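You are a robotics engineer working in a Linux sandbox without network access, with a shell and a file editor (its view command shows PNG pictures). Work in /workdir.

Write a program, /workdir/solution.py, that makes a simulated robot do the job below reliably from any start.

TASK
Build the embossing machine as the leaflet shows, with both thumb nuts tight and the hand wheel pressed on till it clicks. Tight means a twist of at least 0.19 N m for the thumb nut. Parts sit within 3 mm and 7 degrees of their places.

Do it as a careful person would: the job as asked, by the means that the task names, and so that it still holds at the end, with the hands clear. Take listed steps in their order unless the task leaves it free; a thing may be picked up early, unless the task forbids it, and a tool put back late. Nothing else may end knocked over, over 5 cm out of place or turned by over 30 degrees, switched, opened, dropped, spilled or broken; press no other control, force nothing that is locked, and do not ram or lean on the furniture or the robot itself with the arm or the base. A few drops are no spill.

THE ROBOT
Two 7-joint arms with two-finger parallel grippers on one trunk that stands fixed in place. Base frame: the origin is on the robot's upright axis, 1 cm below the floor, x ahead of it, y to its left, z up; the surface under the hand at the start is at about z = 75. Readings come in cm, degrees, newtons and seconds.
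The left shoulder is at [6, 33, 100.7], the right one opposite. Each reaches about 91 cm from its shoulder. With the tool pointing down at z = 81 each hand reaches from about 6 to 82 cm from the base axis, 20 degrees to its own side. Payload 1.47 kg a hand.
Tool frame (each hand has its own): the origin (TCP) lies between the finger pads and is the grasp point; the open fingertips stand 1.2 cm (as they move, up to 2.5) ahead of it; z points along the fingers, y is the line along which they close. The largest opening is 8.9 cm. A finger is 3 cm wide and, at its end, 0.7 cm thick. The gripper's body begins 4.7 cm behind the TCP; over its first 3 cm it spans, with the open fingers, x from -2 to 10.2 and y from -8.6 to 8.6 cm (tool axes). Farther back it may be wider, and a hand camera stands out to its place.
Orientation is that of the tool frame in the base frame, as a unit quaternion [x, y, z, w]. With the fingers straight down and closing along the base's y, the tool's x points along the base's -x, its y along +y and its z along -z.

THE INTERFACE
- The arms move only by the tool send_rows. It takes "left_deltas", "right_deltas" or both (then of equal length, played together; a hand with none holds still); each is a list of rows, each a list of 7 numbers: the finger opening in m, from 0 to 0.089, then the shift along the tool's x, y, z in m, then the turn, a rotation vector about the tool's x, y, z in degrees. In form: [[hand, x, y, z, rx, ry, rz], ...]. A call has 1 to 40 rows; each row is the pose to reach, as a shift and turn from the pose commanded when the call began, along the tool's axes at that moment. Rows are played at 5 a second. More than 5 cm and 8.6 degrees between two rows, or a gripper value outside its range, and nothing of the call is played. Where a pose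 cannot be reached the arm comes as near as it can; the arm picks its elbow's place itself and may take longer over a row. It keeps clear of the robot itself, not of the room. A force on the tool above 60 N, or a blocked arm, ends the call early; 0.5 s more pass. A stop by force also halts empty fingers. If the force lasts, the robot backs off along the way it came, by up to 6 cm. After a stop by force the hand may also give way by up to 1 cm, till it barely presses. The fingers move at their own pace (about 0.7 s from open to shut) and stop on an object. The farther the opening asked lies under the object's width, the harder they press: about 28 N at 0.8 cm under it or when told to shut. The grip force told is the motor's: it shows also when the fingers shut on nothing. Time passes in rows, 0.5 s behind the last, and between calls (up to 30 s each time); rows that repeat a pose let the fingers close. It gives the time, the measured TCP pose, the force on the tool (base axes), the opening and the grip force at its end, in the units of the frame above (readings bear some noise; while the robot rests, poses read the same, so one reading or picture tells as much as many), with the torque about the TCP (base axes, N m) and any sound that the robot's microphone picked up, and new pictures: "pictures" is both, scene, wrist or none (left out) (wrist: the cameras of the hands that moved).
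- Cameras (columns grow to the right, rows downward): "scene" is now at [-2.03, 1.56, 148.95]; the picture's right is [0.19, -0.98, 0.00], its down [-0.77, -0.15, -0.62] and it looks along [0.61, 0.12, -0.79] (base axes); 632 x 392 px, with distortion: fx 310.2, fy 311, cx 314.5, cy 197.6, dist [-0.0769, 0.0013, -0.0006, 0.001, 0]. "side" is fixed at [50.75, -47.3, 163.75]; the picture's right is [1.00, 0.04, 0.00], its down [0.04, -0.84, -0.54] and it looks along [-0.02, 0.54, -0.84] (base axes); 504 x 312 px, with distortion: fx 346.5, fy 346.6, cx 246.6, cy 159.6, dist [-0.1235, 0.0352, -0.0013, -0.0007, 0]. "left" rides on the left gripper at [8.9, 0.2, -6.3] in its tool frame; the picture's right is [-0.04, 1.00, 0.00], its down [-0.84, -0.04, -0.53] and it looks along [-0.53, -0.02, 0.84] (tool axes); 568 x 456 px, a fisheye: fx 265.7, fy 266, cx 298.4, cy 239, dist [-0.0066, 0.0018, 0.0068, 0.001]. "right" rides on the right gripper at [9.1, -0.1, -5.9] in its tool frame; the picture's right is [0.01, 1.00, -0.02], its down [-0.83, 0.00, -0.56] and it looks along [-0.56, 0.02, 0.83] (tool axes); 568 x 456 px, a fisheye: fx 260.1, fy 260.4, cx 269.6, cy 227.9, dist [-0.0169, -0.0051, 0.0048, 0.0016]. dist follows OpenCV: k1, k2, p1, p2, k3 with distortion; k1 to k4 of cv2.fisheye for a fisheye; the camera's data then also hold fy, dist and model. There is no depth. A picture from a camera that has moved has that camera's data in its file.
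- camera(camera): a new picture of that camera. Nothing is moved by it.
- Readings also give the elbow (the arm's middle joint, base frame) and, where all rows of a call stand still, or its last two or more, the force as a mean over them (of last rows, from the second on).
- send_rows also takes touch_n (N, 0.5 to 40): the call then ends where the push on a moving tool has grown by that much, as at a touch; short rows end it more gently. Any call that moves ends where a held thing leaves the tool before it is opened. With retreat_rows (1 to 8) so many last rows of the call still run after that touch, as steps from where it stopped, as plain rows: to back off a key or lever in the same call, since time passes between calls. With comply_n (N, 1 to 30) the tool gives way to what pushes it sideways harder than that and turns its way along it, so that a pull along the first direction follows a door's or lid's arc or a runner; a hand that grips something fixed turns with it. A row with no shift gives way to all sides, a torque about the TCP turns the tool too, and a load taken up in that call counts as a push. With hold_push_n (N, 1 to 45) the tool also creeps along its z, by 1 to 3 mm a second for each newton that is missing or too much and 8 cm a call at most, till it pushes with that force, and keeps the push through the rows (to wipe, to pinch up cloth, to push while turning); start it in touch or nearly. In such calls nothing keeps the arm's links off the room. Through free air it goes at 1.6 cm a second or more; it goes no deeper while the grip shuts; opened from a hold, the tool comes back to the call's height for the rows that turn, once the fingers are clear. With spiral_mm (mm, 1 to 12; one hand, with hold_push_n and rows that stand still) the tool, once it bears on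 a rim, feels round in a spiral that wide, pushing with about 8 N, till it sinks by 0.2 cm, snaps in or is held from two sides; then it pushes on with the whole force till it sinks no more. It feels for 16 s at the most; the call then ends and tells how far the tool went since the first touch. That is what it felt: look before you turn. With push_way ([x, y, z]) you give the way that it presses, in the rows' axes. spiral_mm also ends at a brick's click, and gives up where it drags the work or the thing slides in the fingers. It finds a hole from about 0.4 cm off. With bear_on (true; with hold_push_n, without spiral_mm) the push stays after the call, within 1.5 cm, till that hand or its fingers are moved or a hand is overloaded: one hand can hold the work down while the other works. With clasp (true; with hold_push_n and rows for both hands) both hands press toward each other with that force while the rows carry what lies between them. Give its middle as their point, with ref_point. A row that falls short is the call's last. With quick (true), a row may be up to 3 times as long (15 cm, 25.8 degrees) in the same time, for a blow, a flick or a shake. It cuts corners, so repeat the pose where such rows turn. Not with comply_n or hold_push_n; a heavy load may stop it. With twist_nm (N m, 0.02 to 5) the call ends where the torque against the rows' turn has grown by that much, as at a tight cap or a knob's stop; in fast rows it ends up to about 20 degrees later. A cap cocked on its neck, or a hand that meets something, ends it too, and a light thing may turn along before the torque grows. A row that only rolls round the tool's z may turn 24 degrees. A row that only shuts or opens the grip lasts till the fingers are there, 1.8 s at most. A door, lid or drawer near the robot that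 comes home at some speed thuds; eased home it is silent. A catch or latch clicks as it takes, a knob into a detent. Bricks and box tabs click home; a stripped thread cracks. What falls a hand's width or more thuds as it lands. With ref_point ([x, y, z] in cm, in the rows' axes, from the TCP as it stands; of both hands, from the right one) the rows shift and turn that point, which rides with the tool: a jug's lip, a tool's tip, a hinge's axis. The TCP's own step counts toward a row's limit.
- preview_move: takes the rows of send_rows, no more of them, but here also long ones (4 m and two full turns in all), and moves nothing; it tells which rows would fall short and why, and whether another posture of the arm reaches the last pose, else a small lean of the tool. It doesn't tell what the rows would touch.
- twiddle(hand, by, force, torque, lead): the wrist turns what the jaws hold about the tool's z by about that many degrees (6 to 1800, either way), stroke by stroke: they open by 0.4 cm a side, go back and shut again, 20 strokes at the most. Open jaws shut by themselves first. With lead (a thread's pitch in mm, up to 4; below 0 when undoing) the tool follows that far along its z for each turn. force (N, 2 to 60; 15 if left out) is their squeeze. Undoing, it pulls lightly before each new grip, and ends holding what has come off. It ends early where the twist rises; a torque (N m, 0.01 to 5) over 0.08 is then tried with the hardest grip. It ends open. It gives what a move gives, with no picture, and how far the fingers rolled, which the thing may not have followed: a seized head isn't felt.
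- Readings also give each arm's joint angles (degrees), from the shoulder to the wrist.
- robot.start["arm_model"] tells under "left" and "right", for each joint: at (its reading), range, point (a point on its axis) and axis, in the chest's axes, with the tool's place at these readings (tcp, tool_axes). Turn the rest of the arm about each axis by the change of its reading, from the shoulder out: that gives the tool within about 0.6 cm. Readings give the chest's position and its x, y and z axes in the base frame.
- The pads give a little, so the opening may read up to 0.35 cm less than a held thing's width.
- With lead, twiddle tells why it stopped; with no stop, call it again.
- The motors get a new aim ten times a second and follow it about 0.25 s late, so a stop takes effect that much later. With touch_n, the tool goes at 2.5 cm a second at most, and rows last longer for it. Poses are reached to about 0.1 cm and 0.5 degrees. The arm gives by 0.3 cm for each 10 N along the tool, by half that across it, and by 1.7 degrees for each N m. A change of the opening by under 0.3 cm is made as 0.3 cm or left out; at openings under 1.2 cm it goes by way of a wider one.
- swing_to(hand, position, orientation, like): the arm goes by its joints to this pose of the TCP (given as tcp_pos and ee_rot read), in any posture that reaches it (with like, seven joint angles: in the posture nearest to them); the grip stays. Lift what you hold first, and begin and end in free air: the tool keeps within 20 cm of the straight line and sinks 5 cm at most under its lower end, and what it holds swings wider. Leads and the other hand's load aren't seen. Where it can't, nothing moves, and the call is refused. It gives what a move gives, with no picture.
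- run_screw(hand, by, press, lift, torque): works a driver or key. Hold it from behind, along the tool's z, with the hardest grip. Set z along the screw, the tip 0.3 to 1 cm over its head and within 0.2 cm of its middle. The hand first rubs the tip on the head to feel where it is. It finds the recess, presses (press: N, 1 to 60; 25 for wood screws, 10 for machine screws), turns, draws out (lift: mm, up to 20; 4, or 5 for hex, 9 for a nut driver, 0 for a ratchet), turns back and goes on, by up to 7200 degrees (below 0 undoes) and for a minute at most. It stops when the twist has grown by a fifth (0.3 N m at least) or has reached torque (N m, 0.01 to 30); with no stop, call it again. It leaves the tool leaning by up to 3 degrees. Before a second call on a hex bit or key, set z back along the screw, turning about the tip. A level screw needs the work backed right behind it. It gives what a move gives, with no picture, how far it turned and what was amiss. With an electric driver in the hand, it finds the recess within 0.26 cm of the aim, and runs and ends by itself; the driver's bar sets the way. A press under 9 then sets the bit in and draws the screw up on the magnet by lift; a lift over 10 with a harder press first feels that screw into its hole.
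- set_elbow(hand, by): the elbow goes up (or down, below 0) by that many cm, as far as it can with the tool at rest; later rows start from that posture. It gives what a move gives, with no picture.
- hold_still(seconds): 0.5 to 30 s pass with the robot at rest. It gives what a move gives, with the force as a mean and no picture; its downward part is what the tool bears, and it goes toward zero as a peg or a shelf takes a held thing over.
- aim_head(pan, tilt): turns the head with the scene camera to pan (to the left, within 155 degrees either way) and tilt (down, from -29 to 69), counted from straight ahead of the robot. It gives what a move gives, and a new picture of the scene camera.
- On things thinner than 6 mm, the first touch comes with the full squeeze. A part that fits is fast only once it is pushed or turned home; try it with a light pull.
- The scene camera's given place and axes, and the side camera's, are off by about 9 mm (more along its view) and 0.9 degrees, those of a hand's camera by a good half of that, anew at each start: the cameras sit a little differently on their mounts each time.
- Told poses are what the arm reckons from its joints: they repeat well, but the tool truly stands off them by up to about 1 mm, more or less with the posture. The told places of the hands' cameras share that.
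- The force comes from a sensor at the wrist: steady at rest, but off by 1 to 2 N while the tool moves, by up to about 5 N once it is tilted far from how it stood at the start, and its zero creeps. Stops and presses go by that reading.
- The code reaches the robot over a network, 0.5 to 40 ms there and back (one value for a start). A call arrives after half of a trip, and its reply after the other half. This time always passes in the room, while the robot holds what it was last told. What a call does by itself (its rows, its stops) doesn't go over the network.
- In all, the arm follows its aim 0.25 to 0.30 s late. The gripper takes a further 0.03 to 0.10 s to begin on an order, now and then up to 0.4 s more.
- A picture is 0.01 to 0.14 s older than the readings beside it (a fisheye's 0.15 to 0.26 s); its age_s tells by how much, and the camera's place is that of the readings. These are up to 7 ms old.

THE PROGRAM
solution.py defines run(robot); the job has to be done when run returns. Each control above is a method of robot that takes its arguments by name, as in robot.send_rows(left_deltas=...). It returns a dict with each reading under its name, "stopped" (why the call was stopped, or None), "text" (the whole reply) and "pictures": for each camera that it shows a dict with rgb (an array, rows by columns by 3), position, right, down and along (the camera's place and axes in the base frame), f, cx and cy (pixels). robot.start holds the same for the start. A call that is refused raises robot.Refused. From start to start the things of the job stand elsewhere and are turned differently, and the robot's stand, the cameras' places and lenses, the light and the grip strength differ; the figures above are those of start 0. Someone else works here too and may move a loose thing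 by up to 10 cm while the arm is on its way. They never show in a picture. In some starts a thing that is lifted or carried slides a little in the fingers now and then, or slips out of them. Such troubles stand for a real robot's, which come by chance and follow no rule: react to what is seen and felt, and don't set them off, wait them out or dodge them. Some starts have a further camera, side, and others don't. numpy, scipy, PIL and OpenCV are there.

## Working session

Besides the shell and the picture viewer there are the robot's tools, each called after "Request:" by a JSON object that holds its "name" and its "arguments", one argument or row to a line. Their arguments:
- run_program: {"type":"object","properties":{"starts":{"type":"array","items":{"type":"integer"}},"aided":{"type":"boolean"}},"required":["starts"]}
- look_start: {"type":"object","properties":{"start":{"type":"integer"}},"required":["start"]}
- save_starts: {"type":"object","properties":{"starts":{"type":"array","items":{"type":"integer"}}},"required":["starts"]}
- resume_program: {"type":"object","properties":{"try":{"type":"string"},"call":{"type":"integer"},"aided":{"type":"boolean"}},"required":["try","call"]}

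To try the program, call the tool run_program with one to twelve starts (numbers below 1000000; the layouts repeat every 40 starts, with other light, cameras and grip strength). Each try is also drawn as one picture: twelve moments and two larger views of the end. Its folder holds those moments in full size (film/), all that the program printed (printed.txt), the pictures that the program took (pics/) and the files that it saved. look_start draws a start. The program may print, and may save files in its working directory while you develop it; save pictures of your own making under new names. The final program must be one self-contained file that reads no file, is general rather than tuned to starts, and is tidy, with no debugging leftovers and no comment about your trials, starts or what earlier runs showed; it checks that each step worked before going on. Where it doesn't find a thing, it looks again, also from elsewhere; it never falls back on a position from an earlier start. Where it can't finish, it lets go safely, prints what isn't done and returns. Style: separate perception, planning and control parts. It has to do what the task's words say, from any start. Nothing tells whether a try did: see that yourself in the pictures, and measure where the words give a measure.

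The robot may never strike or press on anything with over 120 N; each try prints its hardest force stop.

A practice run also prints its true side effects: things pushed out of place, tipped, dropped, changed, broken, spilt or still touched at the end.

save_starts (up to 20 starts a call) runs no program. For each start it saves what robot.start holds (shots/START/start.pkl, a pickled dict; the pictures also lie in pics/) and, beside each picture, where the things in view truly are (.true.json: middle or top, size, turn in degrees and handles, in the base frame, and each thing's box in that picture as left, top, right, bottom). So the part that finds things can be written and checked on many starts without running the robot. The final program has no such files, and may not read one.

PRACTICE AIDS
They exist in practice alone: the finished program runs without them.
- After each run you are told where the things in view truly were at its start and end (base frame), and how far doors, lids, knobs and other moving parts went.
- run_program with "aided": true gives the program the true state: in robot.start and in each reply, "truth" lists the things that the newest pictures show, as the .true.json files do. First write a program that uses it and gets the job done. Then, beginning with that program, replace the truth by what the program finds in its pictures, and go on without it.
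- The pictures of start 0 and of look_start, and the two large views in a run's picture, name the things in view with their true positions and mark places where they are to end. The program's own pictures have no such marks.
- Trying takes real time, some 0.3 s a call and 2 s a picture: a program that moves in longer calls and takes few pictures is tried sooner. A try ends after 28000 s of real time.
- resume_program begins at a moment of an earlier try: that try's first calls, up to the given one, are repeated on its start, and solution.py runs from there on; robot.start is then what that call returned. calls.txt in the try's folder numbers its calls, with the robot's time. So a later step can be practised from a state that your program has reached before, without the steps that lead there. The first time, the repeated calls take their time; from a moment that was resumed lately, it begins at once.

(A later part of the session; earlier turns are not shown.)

```bash
cd /workdir && cat src/a_geometry.py src/b_shapes.py
```

```text
"""Builds the embossing machine from its kit, in the order of the leaflet.

Lengths are in cm, angles in degrees, poses are 4 x 4 matrices in the base frame.
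The machine's own axes: x along the rollers from the gears to the hand wheel, y along the feed, z up.
"""
import copy
import itertools
from collections import namedtuple
from functools import lru_cache

import cv2
import numpy as np
from scipy import ndimage
from scipy.spatial import ConvexHull, KDTree
from scipy.spatial.transform import Rotation

# =====================================================================================================
# Geometry: poses, solids and the shapes of the kit
# =====================================================================================================

inv = np.linalg.inv
norm = np.linalg.norm


def shift(x=0.0, y=0.0, z=0.0):
    pose = np.eye(4)
    pose[:3, 3] = x, y, z
    return pose


def turn(axis, degrees):
    i, j = {"x": (1, 2), "y": (2, 0), "z": (0, 1)}[axis]
    c, s = np.cos(np.radians(degrees)), np.sin(np.radians(degrees))
    pose = np.eye(4)
    pose[i, i], pose[i, j], pose[j, i], pose[j, j] = c, -s, s, c
    return pose


def from_step(step):
    """The pose of a shift and a rotation vector."""
    pose = shift(*step[:3])
    pose[:3, :3] = cv2.Rodrigues(np.radians(np.asarray(step[3:6], float)))[0]
    return pose


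def to_step(pose):
    return np.r_[pose[:3, 3], Rotation.from_matrix(pose[:3, :3]).as_rotvec(degrees=True)]


def gap(a, b):
    """Distance and angle between two poses."""
    step = to_step(inv(a) @ b)
    return norm(step[:3]), norm(step[3:])


def between(a, b, share):
    return a @ from_step(share * to_step(inv(a) @ b))


def carry(pose, points):
    return np.asarray(points, float) @ pose[:3, :3].T + pose[:3, 3]


def heading(pose):
    return np.degrees(np.arctan2(pose[1, 0], pose[0, 0]))


def tilt(pose):
    """The angle of the pose's z from the vertical, up or down."""
    return np.degrees(np.arccos(min(abs(pose[2, 2]), 1.0)))


def wrap(degrees, period=360.0):
    return (degrees + period / 2) % period - period / 2


def unit(vectors):
    return vectors / (norm(vectors, axis=-1, keepdims=True) + 1e-12)


def box(xs, ys, zs):
    return np.array(list(itertools.product(xs, ys, zs)), float)


def lathe(axis, profile, centre=(0.0, 0.0), sides=24):
    """Corners of a convex solid of revolution; the profile lists (place along the axis, radius)."""
    angles = 2 * np.pi * np.arange(sides) / sides
    rings = np.array([(h, centre[0] + r * np.cos(a), centre[1] + r * np.sin(a)) for h, r in profile for a in angles])
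    return rings if axis == "x" else rings[:, [1, 2, 0]]


class Shape:
    """A union of convex solids, with points along its edges for matching against pictures."""

    def __init__(self, solids, spacing, holes=()):
        self.solids, self.holes = solids, holes
        self.corners = np.vstack(solids)
        self.low, self.high = self.corners.min(0), self.corners.max(0)
        self.middle, self.radius = (self.low + self.high) / 2, norm(self.high - self.low) / 2
        hulls = [ConvexHull(corners) for corners in solids]
        faces = [np.unique(hull.equations.round(6), axis=0) for hull in hulls]
        self.faces = np.vstack(faces).astype(np.float32)
        self.first_face = np.cumsum([0] + [len(f) for f in faces[:-1]])
        edges = np.vstack([self._edge_points(hull, spacing) for hull in hulls])
        edges = np.vstack([edges[self._is_crease(edges)]] + [self._rim_points(*hole) for hole in holes])
        self.points, self.tangents, self.side_a, self.side_b = edges.transpose(1, 0, 2)
        self.sharp = (self.side_a * self.side_b).sum(1) < np.cos(np.radians(40))
        self.watched = np.ones(len(self.points), bool)
        surface = np.vstack([self.corners, self.points])
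        self.probes = surface[np.unique(np.floor(surface / 0.45), axis=0, return_index=True)[1]]

    @staticmethod
    def _edge_points(hull, spacing):
        rows = []
        for face, (corners, neighbours) in enumerate(zip(hull.simplices, hull.neighbors)):
            for k, other in enumerate(neighbours):
                side_a, side_b = hull.equations[face, :3], hull.equations[other, :3]
                if other > face and side_a @ side_b < 0.9999:
                    a, b = hull.points[np.delete(corners, k)]
                    count = max(1, round(norm(b - a) / spacing))
                    rows += [(a + (b - a) * (i + 0.5) / count, unit(b - a), side_a, side_b) for i in range(count)]
        return np.array(rows)

    def _is_crease(self, edges):
        """False for edges that are buried, or that are only the seam of two solids in a flat face."""
        points, tangents, side = edges[:, 0], edges[:, 1], edges[:, 2]
        across = np.cross(tangents, side)
        filled = sum(self.distance(points + 0.02 * (np.cos(a) * side + np.sin(a) * across)) < 1e-4
                     for a in np.radians([-95, -85, 0, 85, 95, 180]))
        return (filled < 3) | (filled == 4) | (filled == 5)

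    @staticmethod
    def _rim_points(centre, radius):
        up = np.array([0.0, 0.0, 1.0])
        spokes = [np.array([np.cos(a), np.sin(a), 0.0]) for a in np.arange(16) * np.pi / 8]
        return np.array([(centre + radius * spoke, np.cross(up, spoke), up, up - spoke) for spoke in spokes]) \
            / np.array([1, 1, 1, np.sqrt(2)])[:, None]

    def distance(self, points):
        """How far points lie outside the shape at least; below zero inside."""
        heights = points.astype(np.float32) @ self.faces[:, :3].T + self.faces[:, 3]
        return np.maximum.reduceat(heights, self.first_face, axis=1).min(1)

    def blocks(self, points, eye):
        """Whether the shape lies between each point and the eye."""
        near = points.astype(np.float32) @ self.faces[:, :3].T + self.faces[:, 3]
        far = self.faces[:, :3] @ eye.astype(np.float32) + self.faces[:, 3]
        with np.errstate(divide="ignore", invalid="ignore"):
            crossing = near / (near - far)
        enter = np.maximum.reduceat(np.where(near > 0, np.where(far > 0, 2, crossing), 0), self.first_face, axis=1)
        leave = np.minimum.reduceat(np.where((near <= 0) & (far > 0), crossing, 1), self.first_face, axis=1)
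        return (enter < leave).any(1)

    def edges_seen(self, eye):
        """Indices of the edge points that show from the eye."""
        toward = eye - self.points
        front_a, front_b = (toward * self.side_a).sum(1) > 0, (toward * self.side_b).sum(1) > 0
        index = np.flatnonzero(self.watched & np.where(self.sharp, front_a | front_b, front_a ^ front_b))
        lifted = self.points[index] + 0.03 * unit(toward[index]) + 0.003 * (self.side_a + self.side_b)[index]
        return index[~self.blocks(lifted, eye)]


class Body:
    """A shape at a place in the room."""

    def __init__(self, kind, pose, scale=1.0, shape=None):
        self.kind, self.pose, self.scale = kind, pose, scale
        self.shape = shape or kit_shape(kind)

    def at(self, pose):
        return Body(self.kind, pose, self.scale, self.shape)

    @property
    def placement(self):
        return self.pose @ np.diag([self.scale] * 3 + [1.0])

    @property
    def middle(self):
        return carry(self.placement, self.shape.middle)

    @property
    def radius(self):
        return self.scale * self.shape.radius

    @property
    def probes(self):
        return carry(self.placement, self.shape.probes)

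    def distance(self, points):
        return self.scale * self.shape.distance(carry(inv(self.placement), points))

    def blocks(self, points, eye):
        back = inv(self.placement)
        return self.shape.blocks(carry(back, points), carry(back, eye))


def set_on(body, spot, axes):
    """The pose with these axes in which the body stands over the spot and touches its level."""
    turned = body.at(axes)
    return shift(*spot - np.r_[turned.middle[:2], carry(turned.placement, body.shape.corners)[:, 2].min()]) @ axes


# The kit's measures at scale 1. The scale itself is measured in the pictures.
DECK, UPRIGHT_IN, UPRIGHT_OUT, SLOT_FOOT, UPRIGHT_TOP, STUD_TOP = 1.62, 5.0, 5.8, 3.95, 10.0, 11.8
STUD = np.array([5.4, 1.7])
POCKET_Y = 5.4
NUT_FLAT, WHEEL_REST = 45, 39
BOARD = 0.6
JOURNAL, BLOCK_HEIGHT, BRIDGE_PLATE, NUT_HEIGHT = 1.0, 1.95, 0.55, 1.5
LONG_SHAFT_END, SHORT_SHAFT_END, HUB_END = 8.2, 6.75, -2.25
BLOCK_SEAT, FLANGE_FACE, GEAR_FACE = 5.125, -0.175, 6.62
ROLLER_BOARD_KINDS = ("long roller", "short roller", "bridge")
COLOURS = {"frame": "purple", "wheel": "purple", "block": "brass", "nut": "dark", "roller board": "dark",
           "fittings board": "dark", "bridge": "white", "platform": "white"}
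# Eight points that look dark, then eight that look lighter.
DARK_MARKS = {"nut": lathe("z", ((NUT_HEIGHT, 0.1), (NUT_HEIGHT, 0.75)), sides=8),
              **dict.fromkeys(("long roller", "short roller"), lathe("x", ((-6.27, 1.1), (6.3, 0.25)), sides=8))}


def frame_solids():
    solids = [box((-7.15, 7.15), (-8.66, 8.66), (0.0, DECK))]
    prong = ((0.55, SLOT_FOOT), (2.6, SLOT_FOOT), (2.6, UPRIGHT_TOP), (0.75, UPRIGHT_TOP), (0.55, UPRIGHT_TOP - 0.42))
    for a in (-1, 1):
        upright, rim = (a * UPRIGHT_IN, a * UPRIGHT_OUT), (DECK, DECK + 0.55)
        solids.append(box(upright, (-2.6, 2.6), (DECK, SLOT_FOOT)))
        solids.append(lathe("z", ((UPRIGHT_TOP, 0.3), (STUD_TOP - 0.2, 0.3), (STUD_TOP, 0.12)), a * STUD, 12))
        for b in (-1, 1):
            solids.append(np.array([(x, b * y, z) for x in upright for y, z in prong]))
            solids.append(box((b * 4.08, b * 4.38), a * POCKET_Y + np.array([-2.58, 2.58]), rim))
            solids.append(box((-4.38, 4.38), a * POCKET_Y + b * np.array([2.58, 2.88]), rim))
    return solids


def roller_solids(shaft_end):
    pieces = ((-4.39, 4.39, 1.3, 32), (-6.75, shaft_end, 0.5, 16), (-GEAR_FACE, -5.92, 1.5, 20), (6.04, 6.62, 0.7, 20))
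    return [lathe("x", ((a, radius), (b, radius)), sides=sides) for a, b, radius, sides in pieces]


def wheel_solids():
    return [lathe("x", ((HUB_END, 1.0), (-0.5, 1.0))),
            lathe("x", ((-0.5, 2.4), (-0.3, 2.6), (0.5, 2.6), (0.7, 2.4)), sides=36),
            lathe("x", ((0.7, 0.47), (2.23, 0.47)), (0.0, -1.82), 12)]


def roller_board_solids():
    cradles = [box((x - 0.4, x + 0.4), (y + side * 1.2, y + side * 1.8), (BOARD, 2.2))
               for x in (-3.4, 3.4) for y in (-7.55, -0.9) for side in (-1, 1)]
    rails = [box((x - 0.4, x + 0.4), (4.1, 9.1), (BOARD, 1.4)) for x in (-3.0, 3.0)]
    return [box((-9.0, 9.0), (-11.0, 11.0), (0.05, BOARD))] + cradles + rails


def fittings_board_solids():
    pegs = [lathe("z", ((BOARD, 0.24), (1.4, 0.24)), (x, -4.0), 12) for x in (2.5, 7.5)]
    return [box((-10.5, 10.5), (-11.0, 11.0), (0.05, BOARD)), box((-8.6, -7.85), (-4.5, -2.5), (BOARD, 5.2))] + pegs


@lru_cache(None)
def kit_shape(kind):
    if kind == "bridge":
        solids = [box((-6.6, 6.6), (-2.7, 2.7), (0, BRIDGE_PLATE)), box((-2.73, 2.73), (-0.62, 0.62), (BRIDGE_PLATE, 2.38))]
        return Shape(solids, 0.25, [(np.r_[a * STUD, BRIDGE_PLATE], 0.35) for a in (-1, 1)])
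    if kind == "nut":
        solid = carry(turn("z", NUT_FLAT / 2), lathe("z", ((0, 1.35), (NUT_HEIGHT, 1.35)), sides=360 // NUT_FLAT))
        return Shape([solid], 0.15, [(np.r_[0, 0, NUT_HEIGHT], 0.33)])
    if kind == "shaft end":
        shape = Shape([lathe("x", ((SHORT_SHAFT_END, 0.5), (LONG_SHAFT_END, 0.5)), sides=16)], 0.1)
        shape.sharp[:] = False
        shape.watched = shape.points[:, 0] > SHORT_SHAFT_END + 0.3
        return shape
    solids, spacing = {
        "frame": (frame_solids(), 0.3),
        "long roller": (roller_solids(LONG_SHAFT_END), 0.25),
        "short roller": (roller_solids(SHORT_SHAFT_END), 0.25),
        "block": ([box((-0.675, -0.18), (-0.89, 0.89), (0.05, 1.9)), box((-0.18, 0.675), (-0.48, 0.48), (0.05, 1.9))], 0.1),
        "platform": ([box((-3.99, 3.99), (-2.48, 2.48), (3.62, 3.97))]
                     + [box((a * 3.49, a * 3.99), (-2.48, 2.48), (0.05, 3.62)) for a in (-1, 1)], 0.25),
        "wheel": (wheel_solids(), 0.25),
        "roller board": (roller_board_solids(), 0.5),
        "fittings board": (fittings_board_solids(), 0.5),
        "leaflet": ([np.vstack([box((-21, 21), (-9.65, -9.0), (0,)), box((-21, 21), (3.6, 4.2), (26.4,))])], 1.0),
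    }[kind]
    return Shape(solids, spacing)


def symmetries(kind, scale):
    """The turns after which a part looks the same."""
    if kind == "block":
        return [np.eye(4), shift(z=BLOCK_HEIGHT * scale) @ turn("x", 180)]
    if kind == "nut":
        return [over @ turn("z", yaw) for over in (np.eye(4), shift(z=NUT_HEIGHT * scale) @ turn("x", 180))
                for yaw in range(0, 360, NUT_FLAT)]
    if kind.endswith("roller"):
        return [turn("x", roll) for roll in range(-30, 31, 15)]
    return [np.eye(4)] if kind == "wheel" else [np.eye(4), turn("z", 180)]


def finger_tip(opening):
    """How far the fingertips stand ahead of the TCP; they swing on links 5.5 cm long."""
    return np.sqrt(5.5 ** 2 - (opening / 2 - 0.9) ** 2) - 3.0


@lru_cache(None)
def pads_shape(opening):
    """The outline of the fingers' ends."""
    tip, solids = finger_tip(opening), []
    for side in (-1, 1):
        inner, outer, rib = side * (opening / 2 + np.array([0.02, 0.7, 1.35]))
        solids.append(np.vstack([box((-1.45, 1.45), (inner,), (tip - 3.9, tip - 0.07)),
                                 box((-1.62, 1.62), (outer,), (tip - 3.9, tip - 0.18))]))
        solids.append(box((-0.87, 0.87), ((inner + outer) / 2, rib), (tip - 3.9, tip - 1.15)))
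    shape = Shape(solids, 0.12)
    shape.sharp[:] = False
    shape.watched = shape.points[:, 2] > tip - 3.2
    return shape


@lru_cache(None)
def hand_shape(opening, with_camera=True):
    """Fingers, links, housing, wrist, camera and bracket, in the tool's axes."""
    tip = finger_tip(opening)
    solids = [np.vstack([box((-2.2, 2.2), (-5.0, 5.0), (-4.7,)), box((-3.7, 3.7), (-4.4, 4.4), (-15.0,))]),
              lathe("z", ((-15.0, 4.5), (-30.0, 5.5)), sides=8)]
    if with_camera:
        solids.append(box((7.5, 11.0), (-1.7, 1.7), (-9.2, -4.5)))
        solids.append(np.vstack([box((8.6,), (-0.8, 0.8), (-9.2, -6.0)), box((2.0,), (-0.8, 0.8), (-12.9, -6.0))]))
    for side in (-1, 1):
        def outward(*offsets):
            return side * (opening / 2 + np.array(offsets))
        solids.append(box((-1.52, 1.52), outward(0.0, 0.75), (tip - 4.0, tip)))
        solids.append(box((-0.9, 0.9), outward(0.3, 1.38), (tip - 4.0, tip - 1.05)))
        solids.append(np.vstack([box((-1.55, 1.55), outward(0.45, 1.5), (tip - 3.8,)),
                                 box((-1.55, 1.55), (side * 1.4, side * 2.6), (-7.3,))]))
        solids.append(np.vstack([box((-0.8, 0.8), outward(0.6, 1.4), (tip - 3.8,)),
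                                 box((-0.8, 0.8), outward(1.0, 4.6), (tip - 6.4, tip - 7.6))]))
    return Shape(solids, 0.5)
```

```bash
cd /workdir && cat src/c_vision.py
```

```text
# =====================================================================================================
# Perception: pictures, and the matching of shapes against them
# =====================================================================================================

class View:
    """One picture, with its lens and its camera's place."""

    def __init__(self, picture, tool=None, opening=None, mount_error=None):
        self.rgb = np.asarray(picture["rgb"], np.float32)
        self.focal = np.array([picture["f"], picture.get("fy", picture["f"])])
        self.centre = np.array([picture["cx"], picture["cy"]])
        self.fisheye = picture.get("model") == "fisheye"
        self.lens = np.asarray(picture.get("dist", np.zeros(5)), float)
        self.told = shift(*picture["position"])
        axes = np.array([picture["right"], picture["down"], picture["along"]], float).T
        self.told[:3, :3] = Rotation.from_matrix(axes).as_matrix()
        self.tool = tool
        self.riders = [] if tool is None else [Body("hand", tool, shape=hand_shape(round(opening, 1), False))]
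        self.pads = None if tool is None else Body("pads", tool, shape=pads_shape(round(opening, 2)))
        self.correct(np.eye(4) if mount_error is None else mount_error)
        self.smooth = cv2.GaussianBlur(self.rgb, (0, 0), 0.6)
        self.usable = self._usable_pixels()
        self._edge_maps = {}

    def correct(self, mount_error):
        self.mount_error, self.pose = mount_error, self.told @ mount_error
        self.eye = self.pose[:3, 3]

    def _usable_pixels(self):
        """All but the margin, and the black corners of a fisheye's picture."""
        usable = np.zeros(self.rgb.shape[:2], bool)
        usable[4:-4, 4:-4] = True
        if self.fisheye:
            rows, columns = np.indices(usable.shape)
            radius = np.hypot(columns - self.centre[0], rows - self.centre[1])
            usable &= radius < np.percentile(radius[self.smooth.max(2) > 30], 99.8) - 6
        return usable

    def _bend(self, angle):
        k1, k2, k3, k4 = self.lens[:4].tolist()
        square = angle * angle
        return angle * (1 + square * (k1 + square * (k2 + square * (k3 + square * k4))))

    def pixels_of_local(self, local):
        if self.fisheye:
            aside = np.hypot(local[..., 0], local[..., 1]) + 1e-12
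            flat = local[..., :2] * (self._bend(np.arctan2(aside, local[..., 2])) / aside)[..., None]
        else:
            x, y = np.moveaxis(local[..., :2] / np.maximum(local[..., 2:], 1e-3), -1, 0)
            k1, k2, p1, p2, k3 = self.lens
            r2 = np.minimum(x * x + y * y, 3.0)
            radial = 1 + r2 * (k1 + r2 * (k2 + r2 * k3))
            flat = np.stack([x * radial + 2 * p1 * x * y + p2 * (r2 + 2 * x * x),
                             y * radial + 2 * p2 * x * y + p1 * (r2 + 2 * y * y)], -1)
        return flat * self.focal + self.centre

    def pixels(self, points):
        return self.pixels_of_local((points - self.eye) @ self.pose[:3, :3])

    def rays(self, pixels):
        flat = (np.asarray(pixels, float) - self.centre) / self.focal
        if self.fisheye:
            bent = norm(flat, axis=-1, keepdims=True) + 1e-12
            angle = bent
            for _ in range(8):
                angle = angle + bent - self._bend(angle)
            local = np.concatenate([flat * np.sin(angle) / bent, np.cos(angle)], -1)
        else:
            flat = cv2.undistortPoints(flat.reshape(-1, 1, 2), np.eye(3), self.lens).reshape(flat.shape)
            local = unit(np.concatenate([flat, np.ones_like(flat[..., :1])], -1))
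        return local @ self.pose[:3, :3].T

    def on_level(self, pixels, height):
        rays = self.rays(pixels)
        return self.eye + rays * (height - self.eye[2]) / np.minimum(rays[..., 2:], -1e-3)

    def cells(self, pixels):
        """Row and column indices of pixel places, held within the picture."""
        rows, columns = self.usable.shape
        return (np.clip(pixels[..., 1] + 0.5, 0, rows - 1).astype(int),
                np.clip(pixels[..., 0] + 0.5, 0, columns - 1).astype(int))

    def colours(self, pixels):
        grid = pixels.astype(np.float32).reshape(len(pixels), -1, 2)
        return cv2.remap(self.smooth, grid, None, cv2.INTER_CUBIC).reshape(pixels.shape[:-1] + (3,))

    def tint(self, pixels, colour):
        """How strongly the pixels have that colour, on a logarithmic scale."""
        red, green, blue = np.log(self.smooth[self.cells(pixels)] + 10).T
        return {"purple": 3 * (0.65 * blue + 0.35 * red - green), "brass": (red + green) / 2 - blue,
                "white": np.minimum(2.5 * blue - 1.5 * red, 4 * green - 3 * blue), "dark": -np.maximum(green, blue)}[colour]

    def screens(self, others=(), but=None):
        """The others, with the hand that carries the camera, and its load."""
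        return list(others) + [rider for rider in self.riders if rider.kind != but]

    def shows(self, points, screens=()):
        """Whether points lie in the picture, and behind none of the screens."""
        seen = self.usable[self.cells(self.pixels(points))]
        for screen in screens:
            toward = unit(points - self.eye)
            passing = norm(np.cross(toward, screen.middle - self.eye), axis=1) < screen.radius
            index = np.flatnonzero(seen & passing)
            if len(index):
                seen[index] = ~screen.blocks(points[index] - 0.15 * toward[index], self.eye)
        return seen

    def outline(self, body, screens=()):
        """Indices, pixels and pixel normals of the body's edge points that this view shows."""
        placement = body.placement
        index = body.shape.edges_seen(carry(inv(placement), self.eye))
        screens = screens if body.kind == "pads" else self.screens(screens, body.kind)
        index = index[self.shows(carry(placement, body.shape.points[index]), screens)]
        pixels = self.pixels(carry(placement, body.shape.points[index]))
        ahead = self.pixels(carry(placement, body.shape.points[index] + 0.01 * body.shape.tangents[index]))
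        return index, pixels, unit(ahead - pixels)[:, ::-1] * (1, -1)

    def edge_maps(self, spread):
        """Edge strength, up to 100, for eight directions, spread over so many pixels; a crossing edge counts against."""
        if spread not in self._edge_maps:
            soft = cv2.GaussianBlur(self.rgb, (0, 0), 1.0)
            dx, dy = (cv2.Sobel(soft, cv2.CV_32F, a, 1 - a, scale=0.125) for a in (1, 0))
            double = np.stack([(dx * dx - dy * dy).sum(2), 2 * (dx * dy).sum(2)], -1)
            energy = norm(double, axis=2)
            floor = (1.2 + 0.025 * soft.mean(2)) ** 2 + 0.7 * cv2.GaussianBlur(energy, (0, 0), 1.5)
            double *= (self.usable / (energy + floor))[..., None]
            maps = []
            for angle in np.arange(8) * np.pi / 4:
                strength = np.clip(1.5 * double @ np.float32([np.cos(angle), np.sin(angle)]), 0, 1) ** 2
                wide = cv2.dilate(cv2.blur(strength, (2, 2)), np.ones((2 * spread - 1,) * 2, np.uint8))
                maps.append(cv2.GaussianBlur(wide, (0, 0), 0.5 * spread))
            self._edge_maps[spread] = (100 * np.stack(maps) - 40 * np.roll(maps, 4, axis=0)).astype(np.int8)
        return self._edge_maps[spread]

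    def nearest_edges(self, pixels, normals, reach):
        """For each pixel, how far along its normal a like-directed edge lies, and how clear that is (0 to 1)."""
        steps = np.arange(-reach - 1, reach + 1.01, 0.5)
        along = normals[:, ::-1] * (1, -1)
        patch = self.colours(pixels[:, None, None] + steps[:, None, None] * normals[:, None, None]
                             + np.array([-1.5, 0, 1.5])[:, None] * along[:, None, None])
        profile = patch.mean(2)
        slope = norm(profile[:, 2:] - profile[:, :-2], axis=2)
        skew = norm(patch[:, 2:-2, 2] - patch[:, 2:-2, 0], axis=2) / 3
        before, peak, after = slope[:, :-2], slope[:, 1:-1], slope[:, 2:]
        floor = 1.5 + 0.02 * profile[:, 2:-2].mean(2)
        merit = np.sqrt(peak / floor) * np.exp(-0.9 * (steps[2:-2] / reach) ** 2)
        merit *= (peak >= before) & (peak > after) & (peak > floor) & (skew < 0.6 * peak)
        best = np.arange(len(pixels)), merit.argmax(1)
        fraction = 0.5 * (before - after)[best] / np.minimum((before - 2 * peak + after)[best], -1e-6)
        clearness = np.clip((peak / floor)[best] / 3, 0, 1) * (merit[best] > 0)
        return steps[2:-2][best[1]] + 0.5 * np.clip(fraction, -1, 1), clearness


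def edge_equations(sightings, values, free, reach, screens):
    """For all edge points: how they move with the free parameters, how far off they lie, and how clear that is."""
    nudged = [sightings(values + 1e-3 * np.eye(len(values))[k]) for k in free]
    slopes, misses, weights = [np.zeros((0, len(free)))], [[]], [[]]
    for n, (view, body) in enumerate(sightings(values)):
        index, pixels, normals = view.outline(body, screens)
        if len(index):
            miss, clearness = view.nearest_edges(pixels, normals, reach)
            moved = np.array([carry(other[n][1].placement, other[n][1].shape.points[index]) for other in nudged])
            slopes.append(((view.pixels(moved) - pixels) * normals).sum(2).T / 1e-3)
            misses.append(miss)
            weights.append(clearness)
    return np.vstack(slopes), np.concatenate(misses), np.concatenate(weights)


def fit_edges(sightings, spreads, reaches, screens=(), first_guess=0.0):
    """Finds the parameters under which modelled edges lie best on the edges in the pictures.

    sightings(parameters) lists (view, body). The parameters are expected within their spreads of zero.
    Returns them, with the share of the edge points that found their edge.
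    """
    spreads = np.asarray(spreads, float)
    free = np.flatnonzero(spreads)
    values, support = np.zeros(len(spreads)) + first_guess, 0.0
    for reach in reaches:
        slopes, misses, weights = edge_equations(sightings, values, free, reach, screens)
        stiffness, change = 2 / spreads[free] ** 2, np.zeros(len(free))
        for tolerance in np.maximum(0.6, reach * np.array([0.6, 0.4, 0.3, 0.2, 0.2])):
            trust = weights / (1 + ((misses - slopes @ change) / tolerance) ** 2) ** 2
            change = np.linalg.solve(slopes.T * trust @ slopes + np.diag(stiffness),
                                     slopes.T * trust @ misses - stiffness * values[free])
        values[free] += change
        support = weights[abs(misses - slopes @ change) < 1.0].sum() / max(len(misses), 20)
    return values, support


def refine(body, views, spreads, reaches=(5, 3, 2, 2), screens=(), axes=np.eye(3)):
    """The body moved onto its edges in the views, and the share of its edges found.

    The spreads tell how far it may shift along the axes and turn about them, round its middle.
    """
    pivot = shift(*body.middle)
    pivot[:3, :3] = axes
    local = inv(pivot) @ body.pose

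    def moved(step):
        return body.at(pivot @ from_step(step) @ local)

    step, support = fit_edges(lambda step: list(itertools.product(views, [moved(step)])), spreads, reaches, screens)
    return moved(step), support


def contrast(body, views, screens=()):
    """How clearly, up to 1, the body's colour ends at its outline."""
    if body.kind not in COLOURS:
        return 1.0
    steps = []
    for view in views:
        _, pixels, normals = view.outline(body, screens)
        if len(pixels):
            sides = [pixels + 2.2 * normals, pixels - 2.2 * normals]
            hits = [body.blocks(view.eye + 300 * view.rays(side), view.eye).astype(int) for side in sides]
            step = (hits[0] - hits[1]) * np.subtract(*(view.tint(side, COLOURS[body.kind]) for side in sides))
            steps += np.clip(step[hits[0] != hits[1]] / 0.25, -1, 1).tolist()
    return max(sum(steps), 0.0) / max(len(steps), 15)


def mark_contrast(body, views):
    """How clearly, up to 1, a nut's hole is darker than its top, or a roller's gear than its other end."""
    points = carry(body.placement, DARK_MARKS[body.kind])
    tints = [view.tint(view.pixels(points), "dark") for view in views if view.shows(points, view.screens()).all()]
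    return np.mean([np.clip((tint[:8].mean() - np.sort(tint[8:])[-2]) / 0.2, 0, 1) for tint in tints] or [0.0])


def match_scores(sightings, shifts, pitch, screens=()):
    """How well the edges of bodies match their views, for shifts that lie a pitch apart in the bodies' axes."""
    scores, count = np.zeros(len(shifts)), 0
    for view, body in sightings:
        index, _, normals = view.outline(body, screens)
        if len(index) < 8:
            continue
        keep = np.unique(np.linspace(0, len(index) - 1, 70).astype(int))
        spread = int(np.clip(round(0.6 * pitch * view.focal[0] / norm(body.middle - view.eye)), 1, 6))
        directions = np.round(np.arctan2(normals[keep, 1], normals[keep, 0]) * 8 / np.pi).astype(int) % 8
        seen_from = inv(view.pose) @ body.pose
        local = carry(seen_from, body.scale * body.shape.points[index[keep]]).astype(np.float32)
        cells = view.cells(view.pixels_of_local(local + (shifts @ seen_from[:3, :3].T).astype(np.float32)[:, None]))
        scores += view.edge_maps(spread)[(directions, *cells)].sum(1) / 100
        count += len(keep)
    return scores / max(count, 30)


def sweep(bodies, views, shifts, pitch, screens=()):
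    """Each of the bodies at the shift where it matches best, with its score, the best first."""
    found = []
    for body in bodies:
        scores = match_scores([(view, body) for view in views], shifts @ body.pose[:3, :3], pitch, screens)
        found.append((body.at(shift(*shifts[scores.argmax()]) @ body.pose), scores.max()))
    return ranked(found)


def ranked(fits):
    return sorted(fits, key=lambda fit: -fit[1])


def best_few(fits, count=3):
    return [body for body, _ in ranked(fits)[:count]]


def grid(extent, pitch, heights=(0.0,)):
    line = pitch * np.arange(-round(extent / pitch), round(extent / pitch) + 1)
    return box(line, line, heights)
```

```bash
cd /workdir && cat src/d_finding.py src/e_reach.py
```

```text
MOUNT_SPREADS = [0.4, 0.4, 0.8, 0.25, 0.25, 0.25]
SHAKE_SPREADS = [0.02, 0.02, 0.02, 0.05, 0.05, 0.05]
LEVEL = [2, 2, 0, 0, 0, 10]
FREE = [1, 1, 1, 8, 8, 8]
FRAME_SEEN, PART_SEEN = 0.4, 0.33


def mount_from_pads(views):
    """A first estimate of how far a hand's camera sits off its told place, from where it shows the finger pads."""
    shifts = grid(1.5, 0.125, np.arange(-2.2, 2.3, 0.2))
    scores = match_scores([(view, view.pads) for view in views],
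                          shifts @ (inv(views[0].tool) @ views[0].pose)[:3, :3].T, 0.18)
    return views[0].mount_error @ shift(*-shifts[(scores - 0.02 * norm(shifts, axis=1)).argmax()])


def calibrate(frame, views_by_hand):
    """Fits the frame, its scale and the mounts of the hands' cameras together, and corrects the views."""
    listed = [(hand, view) for hand, views in enumerate(views_by_hand) for view in views]

    def split(values):
        steps = [from_step(step) for step in values[1:].reshape(-1, 6)]
        return Body("frame", frame.pose @ steps[0], frame.scale + values[0]), steps[1:], steps[-len(listed):]

    def sightings(values):
        body, mounts, shakes = split(values)
        pairs = []
        for (hand, view), shake in zip(listed, shakes):
            lens, told = view.pose @ inv(mounts[hand]), inv(view.told)
            pairs += [(view, body.at(lens @ shake @ told @ body.pose)), (view, view.pads.at(lens @ told @ view.tool))]
        return pairs

    spreads = [0.1, 2, 2, 2, 0, 0, 9] + MOUNT_SPREADS * len(views_by_hand) + SHAKE_SPREADS * len(listed)
    guess = np.concatenate([np.zeros(7), *(to_step(views[0].mount_error) for views in views_by_hand), np.zeros(6 * len(listed))])
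    values, support = fit_edges(sightings, spreads, (12, 9, 6, 4, 3, 2, 2), first_guess=guess)
    frame, mounts, _ = split(values)
    for hand, view in listed:
        view.correct(mounts[hand])
    return frame, support


def colour_spots(views, colour, size, centre, extent, count, screens=()):
    """The places on the level of the centre where a patch of that colour and size stands out most."""
    places = centre + grid(extent, size / 5)
    side = round(np.sqrt(len(places)))
    total, seen_by = np.zeros((side, side)), np.zeros((side, side))
    for view in views:
        shown = view.shows(places, view.screens(screens)).reshape(side, side).astype(float)
        tint = view.tint(view.pixels(places), colour).reshape(side, side)
        tint = shown * (tint - (np.median(tint[shown > 0]) if shown.any() else 0))
        inner, outer = (ndimage.gaussian_filter(tint, sigma) / (ndimage.gaussian_filter(shown, sigma) + 1e-3)
                        for sigma in (1.3, 4.0))
        total += shown * (inner - 0.6 * outer)
        seen_by += shown
    value = total / (seen_by + 0.3)
    peaks = np.flatnonzero((value == ndimage.maximum_filter(value, 7)) & (value > 0.05))
    return places[peaks[np.argsort(-value.ravel()[peaks])[:count]]]


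def spun(kind, place, scale, yaws, rest=np.eye(4)):
    return [Body(kind, shift(*place) @ turn("z", yaw) @ rest, scale) for yaw in yaws]


def merit_of(body, support, views, screens):
    """How surely, up to 1, the views show the body there: by its edges, its colour, and how much of it is in sight."""
    shares = sorted(len(view.outline(body, screens)[0]) / max(len(body.shape.edges_seen(carry(inv(body.placement), view.eye))), 1)
                    for view in views)
    in_sight = min(1.0, np.mean(shares[-2:]) / 0.75)
    return support * in_sight * (mark_contrast(body, views) if body.kind in DARK_MARKS else np.sqrt(contrast(body, views, screens)))


def best_fit(bodies, views, spreads, reaches=(5, 3, 2, 2), screens=()):
    """The best of some guesses after each was moved onto its edges, and how well it matches (up to 1)."""
    fits = [refine(body, views, spreads, reaches, screens) for body in bodies]
    return max(((body, merit_of(body, support, views, screens)) for body, support in fits),
               key=lambda fit: fit[1], default=(None, 0.0))


def find_frame_roughly(view, level):
    """The frame as the scene camera shows it, and how well it matches."""
    guesses = []
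    for spot in colour_spots([view], "purple", 14, np.array([65, 0, level + DECK]), 45, 3):
        guesses += best_few(sweep(spun("frame", spot - (0, 0, DECK), 1.0, range(-180, 0, 10)), [view], grid(5, 0.5), 0.7))
    return best_fit(guesses, [view], LEVEL)


def align_scene(view, frame):
    """Shifts the scene camera so that it shows the frame where the hands' cameras found it."""
    shown = best_fit(best_few(sweep([frame], [view], grid(4, 0.4), 0.5)), [view], [2, 2, 0, 0, 0, 1])[0]
    view.correct(inv(view.told) @ shift(*(frame.middle - shown.middle)) @ view.pose)


def find_boards(view, frame):
    """The two dark boards on which the kit is laid out, and how well the poorer one matches."""
    fits = {"roller board": [], "fittings board": []}
    for spot in colour_spots([view], "dark", 16, frame.pose[:3, 3], 42, 6):
        for kind, found in fits.items():
            guesses = sweep(spun(kind, spot, frame.scale, range(-180, 0, 6)), [view], grid(7, 0.5), 0.7, [frame])
            found.append(best_fit(best_few(guesses), [view], LEVEL, screens=[frame]))
    pairs = [(a, b) for a, b in itertools.product(*fits.values()) if gap(a[0].pose, b[0].pose)[0] > 17]
    a, b = max(pairs, key=lambda pair: pair[0][1] + pair[1][1], default=[(None, 0.0)] * 2)
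    return [a[0], b[0]], min(a[1], b[1])


def find_leaflet(views, frame):
    """The leaflet, which stands behind the kit, and how well it matches."""
    guesses = spun("leaflet", frame.pose[:3, 3] + (30, 0, 0), 1.0, range(-135, -44, 3))
    return best_fit(best_few(sweep(guesses, views, grid(24, 0.8), 1.4), 6), views, LEVEL, (9, 5, 3, 2), [frame])


def find_table_edge(view, things):
    """A point on the table's front edge, and the direction into the table."""
    corners = np.vstack([carry(thing.placement, thing.shape.solids[0]) for thing in things])
    middle, best = np.r_[corners[:, :2].mean(0), corners[:, 2].min()], (0, None, None)
    for yaw in range(-16, 17):
        inward, along = turn("z", yaw)[:3, :2].T
        depths = ((corners - middle) @ inward).min() + np.arange(1.0, -22, -0.25)
        points = middle + depths[:, None, None] * inward + np.arange(-40, 40, 2.0)[:, None] * along
        colours = np.log(np.maximum(view.colours(view.pixels(points)), 0) + 10)
        steps = np.percentile(norm(colours[4:] - colours[:-4], axis=2), 35, axis=1)
        first = np.argmax(steps > 0.5 * steps.max())
        first += steps[first:first + 5].argmax()
        if steps[first] > best[0]:
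            best = steps[first], middle + depths[first + 2] * inward, inward
    return best[1:]


def refit_board(board, views, screens):
    guesses = spun(board.kind, board.pose[:3, 3], board.scale, heading(board.pose) + np.arange(0, 360, 90))
    guesses = best_few(sweep(guesses, views, grid(3, 0.3), 0.5, screens), 4)
    return best_fit(guesses, views, LEVEL, (8, 5, 3, 2), screens)[0]


# How parts are looked for: the size and height of the patch of colour that they show (none, where their colour
# tells too little), how far they may lie from its middle, the pitch of the search, the step and the period of
# their yaw, and the heights of their origin over the ground.
SEARCHES = {
    "platform": ((5.5, 3.7), 3.0, 0.35, 9, 180, (0,)),
    "bridge": ((7.0, 1.3), 5.4, 0.45, 6, 180, (0.1, 0.8, 1.5)),
    "wheel": ((4.0, 3.9), 2.1, 0.3, 12, 360, (2.6, 3.25)),
    "block": ((1.7, 1.1), 0.9, 0.15, 18, 360, (0,)),
    "nut": (None, 2.4, 0.2, 15, NUT_FLAT, (0,)),
    "short roller": (None, 3.0, 0.5, 8, 360, (1.5, 2.1)),
}
TIPPED = {
    "block": [shift(z=height) @ over @ shift(z=-BLOCK_HEIGHT / 2) for height, over in
              ((0.675, turn("y", -90)), (0.675, turn("y", 90)), (0.72, turn("y", 25.6) @ turn("x", 90)))],
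}


def search_kind(kind):
    """Both rollers are looked for by what they have in common."""
    return "short roller" if kind == "long roller" else kind


def settle(guesses, views, screens):
    """The best fit of a resting part. It is taken to lie askew only where that matches clearly better."""
    reaches = (6, 4, 3, 2, 2) if guesses[0].radius > 3 else (3, 2, 2)
    if guesses[0].kind.endswith("roller"):
        guesses = guesses[:3] + [guess.at(guess.pose @ turn("z", 180)) for guess in guesses[:2]]
    level, askew = (best_fit(guesses, views, spreads, reaches, screens) for spreads in (LEVEL, FREE))
    return askew if askew[1] > level[1] + (0.03 if guesses[0].radius > 3 else 0.1) else level


def overlap(a, b):
    """Whether two bodies claim the same room."""
    return a.kind == b.kind and norm(a.middle - b.middle) < 0.5 * a.radius or (b.distance(a.probes) < -0.1).mean() > 0.15


def find_parts(kind, count, views, centre, extent, world):
    """The best matches of a part round a place on the table, apart from the others, with their merits."""
    patch, stray, pitch, step, period, heights = SEARCHES[kind]
    scale, others, centre = world.scale, world.things(), np.r_[centre[:2], world.table]
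    if patch:
        above = (0, 0, BOARD + patch[1])
        spots = colour_spots(views, COLOURS[kind], patch[0], centre + above, extent, 2 * count + 3, others) - above
    else:
        spots = centre + grid(max(extent - stray, 0), 2 * stray)
    candidates = []
    for spot in spots:
        shifts, fits = grid(stray, pitch, scale * np.array(heights)), []
        shifts[:, 2] += world.ground(spot + shifts) - world.table
        for rest in [np.eye(4)] + TIPPED.get(kind, []):
            guesses = spun(kind, spot, scale, range(0, period, step), shift(*(scale - 1) * rest[:3, 3]) @ rest)
            fits += sweep(guesses, views, shifts, 1.3 * pitch, others if stray < 1 else ())[:3]
        candidates.append((best_few(fits, 4), ranked(fits)[0][1]))
    found = []
    for body, merit in ranked(settle(guesses, views, others) for guesses in best_few(candidates, 2 * count + 3)):
        rivals = [world.frame, world.leaflet] + world.fitted + world.loose + [other for other, _ in found]
        if world.inside_edge(body.middle) > 0 and not any(overlap(body, other) for other in rivals):
            found.append((body, merit))
    return found


def refit_part(part, views, screens):
    """A part that was seen before, fitted anew near its place, and how well it matches."""
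    pitch = 0.15 if part.radius < 3 else 0.25
    return settle([part] + best_few(sweep([part], views, grid(5 * pitch, pitch), 1.3 * pitch, screens)), views, screens)


def refit_frame(world, views, pose):
    """The frame fitted anew near a pose, and the share of its edges found."""
    parts = [part.at(pose @ part.pose) for part in world.built.values()]
    return refine(world.frame.at(pose), views, [1, 1, 0.02, 0, 0, 5], (8, 5, 3, 2, 2), parts + world.loose)


def find_moved_frame(world, views):
    """The frame wherever it has been pushed, and the share of its edges found."""
    machine = world.machine
    guesses = [machine.at(machine.pose @ turn("z", yaw)) for yaw in range(-60, 61, 4)]
    poses = [refine(guess, views, LEVEL, (14, 10, 7, 5, 3))[0].pose for guess in best_few(sweep(guesses, views, grid(12, 0.4), 0.5), 6)]
    return ranked(refit_frame(world, views, pose) for pose in poses + [machine.pose])[0]


def refit_load(load, views, screens):
    """A held part, in the tool's axes, as the views show it, and the share of its edges found.

    It is taken to have slid along the pads, or swivelled between them, only where that matches clearly better.
    """
    def slid(step):
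        return shift(z=1.5) @ from_step(step) @ shift(z=-1.5) @ load.pose

    fits = []
    for slide, swivel, reaches, doubt in ((0.02, 0.1, (3, 2, 2), 0.0), (0.12, 0.1, (9, 6, 4, 2, 2), 0.05), (0.2, 6, (12, 9, 6, 4, 3, 2, 2), 0.15)):
        step, support = fit_edges(lambda step: [(view, load.at(view.tool @ slid(step))) for view in views],
                                  [slide, 0.02, slide, 0.1, swivel, 0.1], reaches, screens)
        fits.append(((load.at(slid(step)), support), support - doubt * (1.0 if load.radius < 3 else 0.3)))
    return best_few(fits)[0]


def shaft_end_merit(roller, views, screens):
    """How clearly a roller shows the longer shaft that takes the hand wheel."""
    return refine(Body("shaft end", roller.pose, roller.scale), views, [0.01, 0.01, 0, 0, 0, 0], (2,), screens)[1]


class World:
    """What is known of the table and of the things on it."""

    def __init__(self, frame, leaflet):
        self.frame, self.leaflet = frame, leaflet
        self.table = frame.pose[2, 3]
        self.boards, self.edge = [], None
        self.loose, self.built = [], {}

    @property
    def scale(self):
        return self.frame.scale

    @property
    def fitted(self):
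        return [part.at(self.frame.pose @ part.pose) for part in self.built.values()]

    @property
    def machine(self):
        """The frame and the parts in it as one body."""
        solids = [carry(part.placement, solid) / self.scale for part in self.built.values() for solid in part.shape.solids]
        return Body("machine", self.frame.pose, self.scale, Shape(self.frame.shape.solids + solids, 0.4))

    def things(self, but=None):
        return [thing for thing in [self.frame, self.leaflet] + self.fitted + self.boards + self.loose if thing is not but]

    def ground(self, places):
        """The height of the table, board or deck under each place."""
        low = places * (1, 1, 0) + (0, 0, self.table + BOARD / 2)
        slabs = [(board, BOARD) for board in self.boards] + [(self.frame, DECK)]
        return self.table + self.scale * np.max([height * (slab.distance(low) < 0) for slab, height in slabs], axis=0)

    def inside_edge(self, points):
        """How far points lie behind the table's front edge."""
        return (points - self.edge[0]) @ self.edge[1]


# =====================================================================================================
# Planning: what the arms can reach, and by which way
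# =====================================================================================================

TOOL_DOWN = turn("y", 180)
SHUT, WIDE_OPEN = 0.6, 8.9
CAMERA = np.array([9.0, 0.0, -6.1])


class Reach:
    """The kinematics of one arm. The third joint, which swivels the elbow, is chosen; the others follow."""

    SWIVELS = (0, 20, -20, 40, -40, 60, -60)
    SOLVED = [0, 1, 3, 4, 5, 6]

    def __init__(self, model, chest):
        self.home = np.array(model["at"])
        self.limits = np.array(model["range"])
        self.points = carry(chest, model["point"])
        self.axes = unit(np.array(model["axis"]) @ chest[:3, :3].T)
        tool = shift(*model["tcp"])
        tool[:3, :3] = Rotation.from_matrix(np.array(model["tool_axes"]).T).as_matrix()
        self.tool = chest @ tool
        self.shoulder, elbow, wrist = self.points[[0, 3, 5]]
        self.length = norm(elbow - self.shoulder) + norm(wrist - elbow)
        wrist = carry(inv(self.tool), wrist)
        self.wrist_aside, self.wrist_behind = np.hypot(*wrist[:2]), -wrist[2]
        self.roll_sense = np.sign(self.axes[6] @ self.tool[:3, 2])

    def slack(self, pose):
        """How much shorter than the stretched arm the way from shoulder to wrist is."""
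        shoulder = (self.shoulder - pose[..., :3, 3])[..., None, :] @ pose[..., :3, :3]
        x, y, z = np.moveaxis(shoulder[..., 0, :], -1, 0)
        return self.length - np.hypot(np.hypot(x, y) - self.wrist_aside, z + self.wrist_behind)

    def bearing(self, point):
        return np.degrees(np.arctan2(point[1] - self.shoulder[1], point[0] - self.shoulder[0]))

    def _chain(self, joints):
        """Tool poses and Jacobians for rows of joint angles."""
        count = len(joints)
        total, origins, axes = np.tile(np.eye(4), (count, 1, 1)), [], []
        for point, axis, angle in zip(self.points, self.axes, np.radians(joints - self.home).T):
            origins.append(total[:, :3, :3] @ point + total[:, :3, 3])
            axes.append(total[:, :3, :3] @ axis)
            link = np.tile(np.eye(4), (count, 1, 1))
            link[:, :3, :3] = Rotation.from_rotvec(angle[:, None] * axis).as_matrix()
            link[:, :3, 3] = point - link[:, :3, :3] @ point
            total = total @ link
        total, origins, axes = total @ self.tool, np.stack(origins, 1), np.stack(axes, 1)
        return total, np.concatenate([np.cross(axes, total[:, None, :3, 3] - origins), 20 * axes], 2).swapaxes(1, 2)

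    def poses(self, joints):
        return self._chain(np.atleast_2d(joints))[0]

    def solve(self, targets, seeds):
        """Joint angles near the seeds for the target poses, and whether each was reached."""
        joints = np.array(seeds, float)
        for _ in range(25):
            poses, jacobians = self._chain(joints)
            off = Rotation.from_matrix(targets[..., :3, :3] @ poses[:, :3, :3].swapaxes(1, 2)).as_rotvec()
            miss = np.hstack([targets[..., :3, 3] - poses[:, :3, 3], 20 * off])
            reached = norm(miss, axis=1) < 0.05
            if reached.all():
                break
            slope = jacobians[:, :, self.SOLVED]
            step = np.linalg.solve(slope.swapaxes(1, 2) @ slope + 0.3 * np.eye(6), slope.swapaxes(1, 2) @ miss[..., None])
            step = np.degrees(step[..., 0])
            joints[:, self.SOLVED] += step / np.maximum(1, abs(step).max(1, keepdims=True) / 25)
        return joints, reached

    def strain(self, joints):
        """How awkward postures are; infinite near a joint's limit."""
        room = np.minimum(joints - self.limits[:, 0], self.limits[:, 1] - joints).min(1)
        cost = (abs(joints[:, 2]) / 40 + (np.maximum(0, 30 - room) / 14) ** 2
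                + (np.maximum(0, 25 - joints[:, 5]) / 12) ** 2 + (np.maximum(0, 55 - joints[:, 3]) / 15) ** 2)
        return np.where((room > 9) & (joints[:, 3] > 33) & (joints[:, 5] > 5), cost, np.inf)

    def posture(self, poses):
        """The least awkward joint angles at the first pose from which the arm can go on through the others."""
        bearing = self.bearing(carry(poses[0], (0, 0, -self.wrist_behind)))
        seeds = np.array([(bearing * self.axes[0, 2] - 0.7 * s, 40, s, 85, 0, 70, 0) for s in self.SWIVELS])
        seeds[:, 6] = [heading(inv(pose) @ poses[0]) * self.roll_sense for pose in self.poses(seeds)]
        first, reached = self.solve(poses[0], seeds)
        joints = first = wrap(first)
        cost = np.where(reached, self.strain(first), np.inf)
        for pose in poses[1:]:
            if np.isfinite(cost).any():
                joints, reached = self.solve(pose, joints)
                cost = np.maximum(cost, np.where(reached, self.strain(joints), np.inf))
        return first[cost.argmin()], cost.min()

    def raised(self, pose, height):
        """The pose lifted, and drawn toward the shoulder as far as reaching it then needs."""
        pose = shift(z=height) @ pose
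        inward = unit(np.r_[(self.shoulder - pose[:3, 3])[:2], 0])
        for _ in range(30):
            if self.slack(pose) < 2.0:
                pose = shift(*inward) @ pose
        return pose


def hand_at(pose, opening):
    return Body("hand", pose, shape=hand_shape(round(opening, 1)))


def clearance(movers, obstacles, floor=-np.inf, enough=3.0):
    """The least distance of the movers from the obstacles and the floor, up to what is enough."""
    least = enough
    for mover in movers:
        probes = mover.probes
        least = min(least, probes[:, 2].min() - floor)
        for obstacle in obstacles:
            if norm(mover.middle - obstacle.middle) > mover.radius + obstacle.radius + enough:
                continue
            close = probes[norm(probes - obstacle.middle, axis=1) < obstacle.radius + max(least, 0) + 3]
            distances = obstacle.distance(close) if len(close) else np.array([np.inf])
            if distances.min() < max(least, 0) + 3:
                least = min(least, distances.min(), mover.distance(obstacle.probes).min())
    return least


def plan_way(reach, start, start_joints, goal, goal_joints, room, lowest):
    """Tool poses from the start to the goal, as near the lowest level as room(pose), the clearance at a pose, allows."""
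    best, ends = None, (min(room(start), 3.0), min(room(goal), 3.0))
    lowest = max(lowest, min(start[2, 3], goal[2, 3]))
    for level in lowest + np.array([0, 4, 8, 12, 16, 20, 25]):
        stops = [(start, start_joints), (goal, goal_joints)]
        for pose, joints in list(stops):
            if level > pose[2, 3] + 1:
                above = reach.raised(pose, level - pose[2, 3])
                stops.insert(-1, (above, reach.solve(above, [joints])[0][0]))
        way = []
        for (a, a_joints), (b, b_joints) in zip(stops, stops[1:]):
            shares = np.linspace(0, 1, int(max(abs(b_joints - a_joints).max() / 6, gap(a, b)[0] / 2)) + 2)
            poses = reach.poses(a_joints + shares[:, None] * (b_joints - a_joints))
            way += [pose @ between(inv(poses[0]) @ a, inv(poses[-1]) @ b, share)
                    for pose, share in zip(poses[1:], shares[1:])]
        spare = min(room(pose) - min(2.9, *(min(end, 0.7 * end) + 0.15 * gap(pose, place)[0] - 0.05
                                            for end, place in zip(ends, (start, goal)))) for pose in way)
        if best is None or spare > best[0]:
            best = spare, way
        if spare >= 0:
            break
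    return best[1]


def plan_view(reach, joints, target, room, distance, earlier=(), slant=15.0, leaning=0.0):
    """A tool pose, with its posture, from which the hand's camera sees the target.

    The line of sight is to be about so long and so slanted, and unlike those from the earlier eyes.
    """
    bearing, options = reach.bearing(target), []
    for spin, lean, aside, farther in itertools.product(range(30, 331, 30), (-15, 0, 15, 30, 45), (5, 18, 32), (0, 3, 7)):
        axes = turn("z", bearing) @ turn("y", -lean) @ turn("z", spin) @ TOOL_DOWN
        sight = (axes @ turn("y", -aside))[:3, 2]
        pose = shift(*(target - (distance + farther) * sight)) @ axes @ shift(*-CAMERA)
        alike = max([sight @ unit(target - eye) for eye in earlier], default=0.0)
        cost = (abs(np.degrees(np.arccos(-sight[2])) - slant) / 10 + abs(lean - leaning) / 15 + farther / 3 + abs(aside - 22) / 25
                + abs(spin - 180 + reach.roll_sense * joints[6]) / 150 + max(0.0, 40 - np.degrees(np.arccos(min(alike, 1.0)))) / 8)
        if reach.slack(pose) > 1.0:
            options.append((cost, pose))
    for _, pose in sorted(options, key=lambda option: option[0]):
        if room(pose) > 2.0:
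            posture, strain = reach.posture([pose])
            if strain < 3:
                return pose, posture
    return None
```

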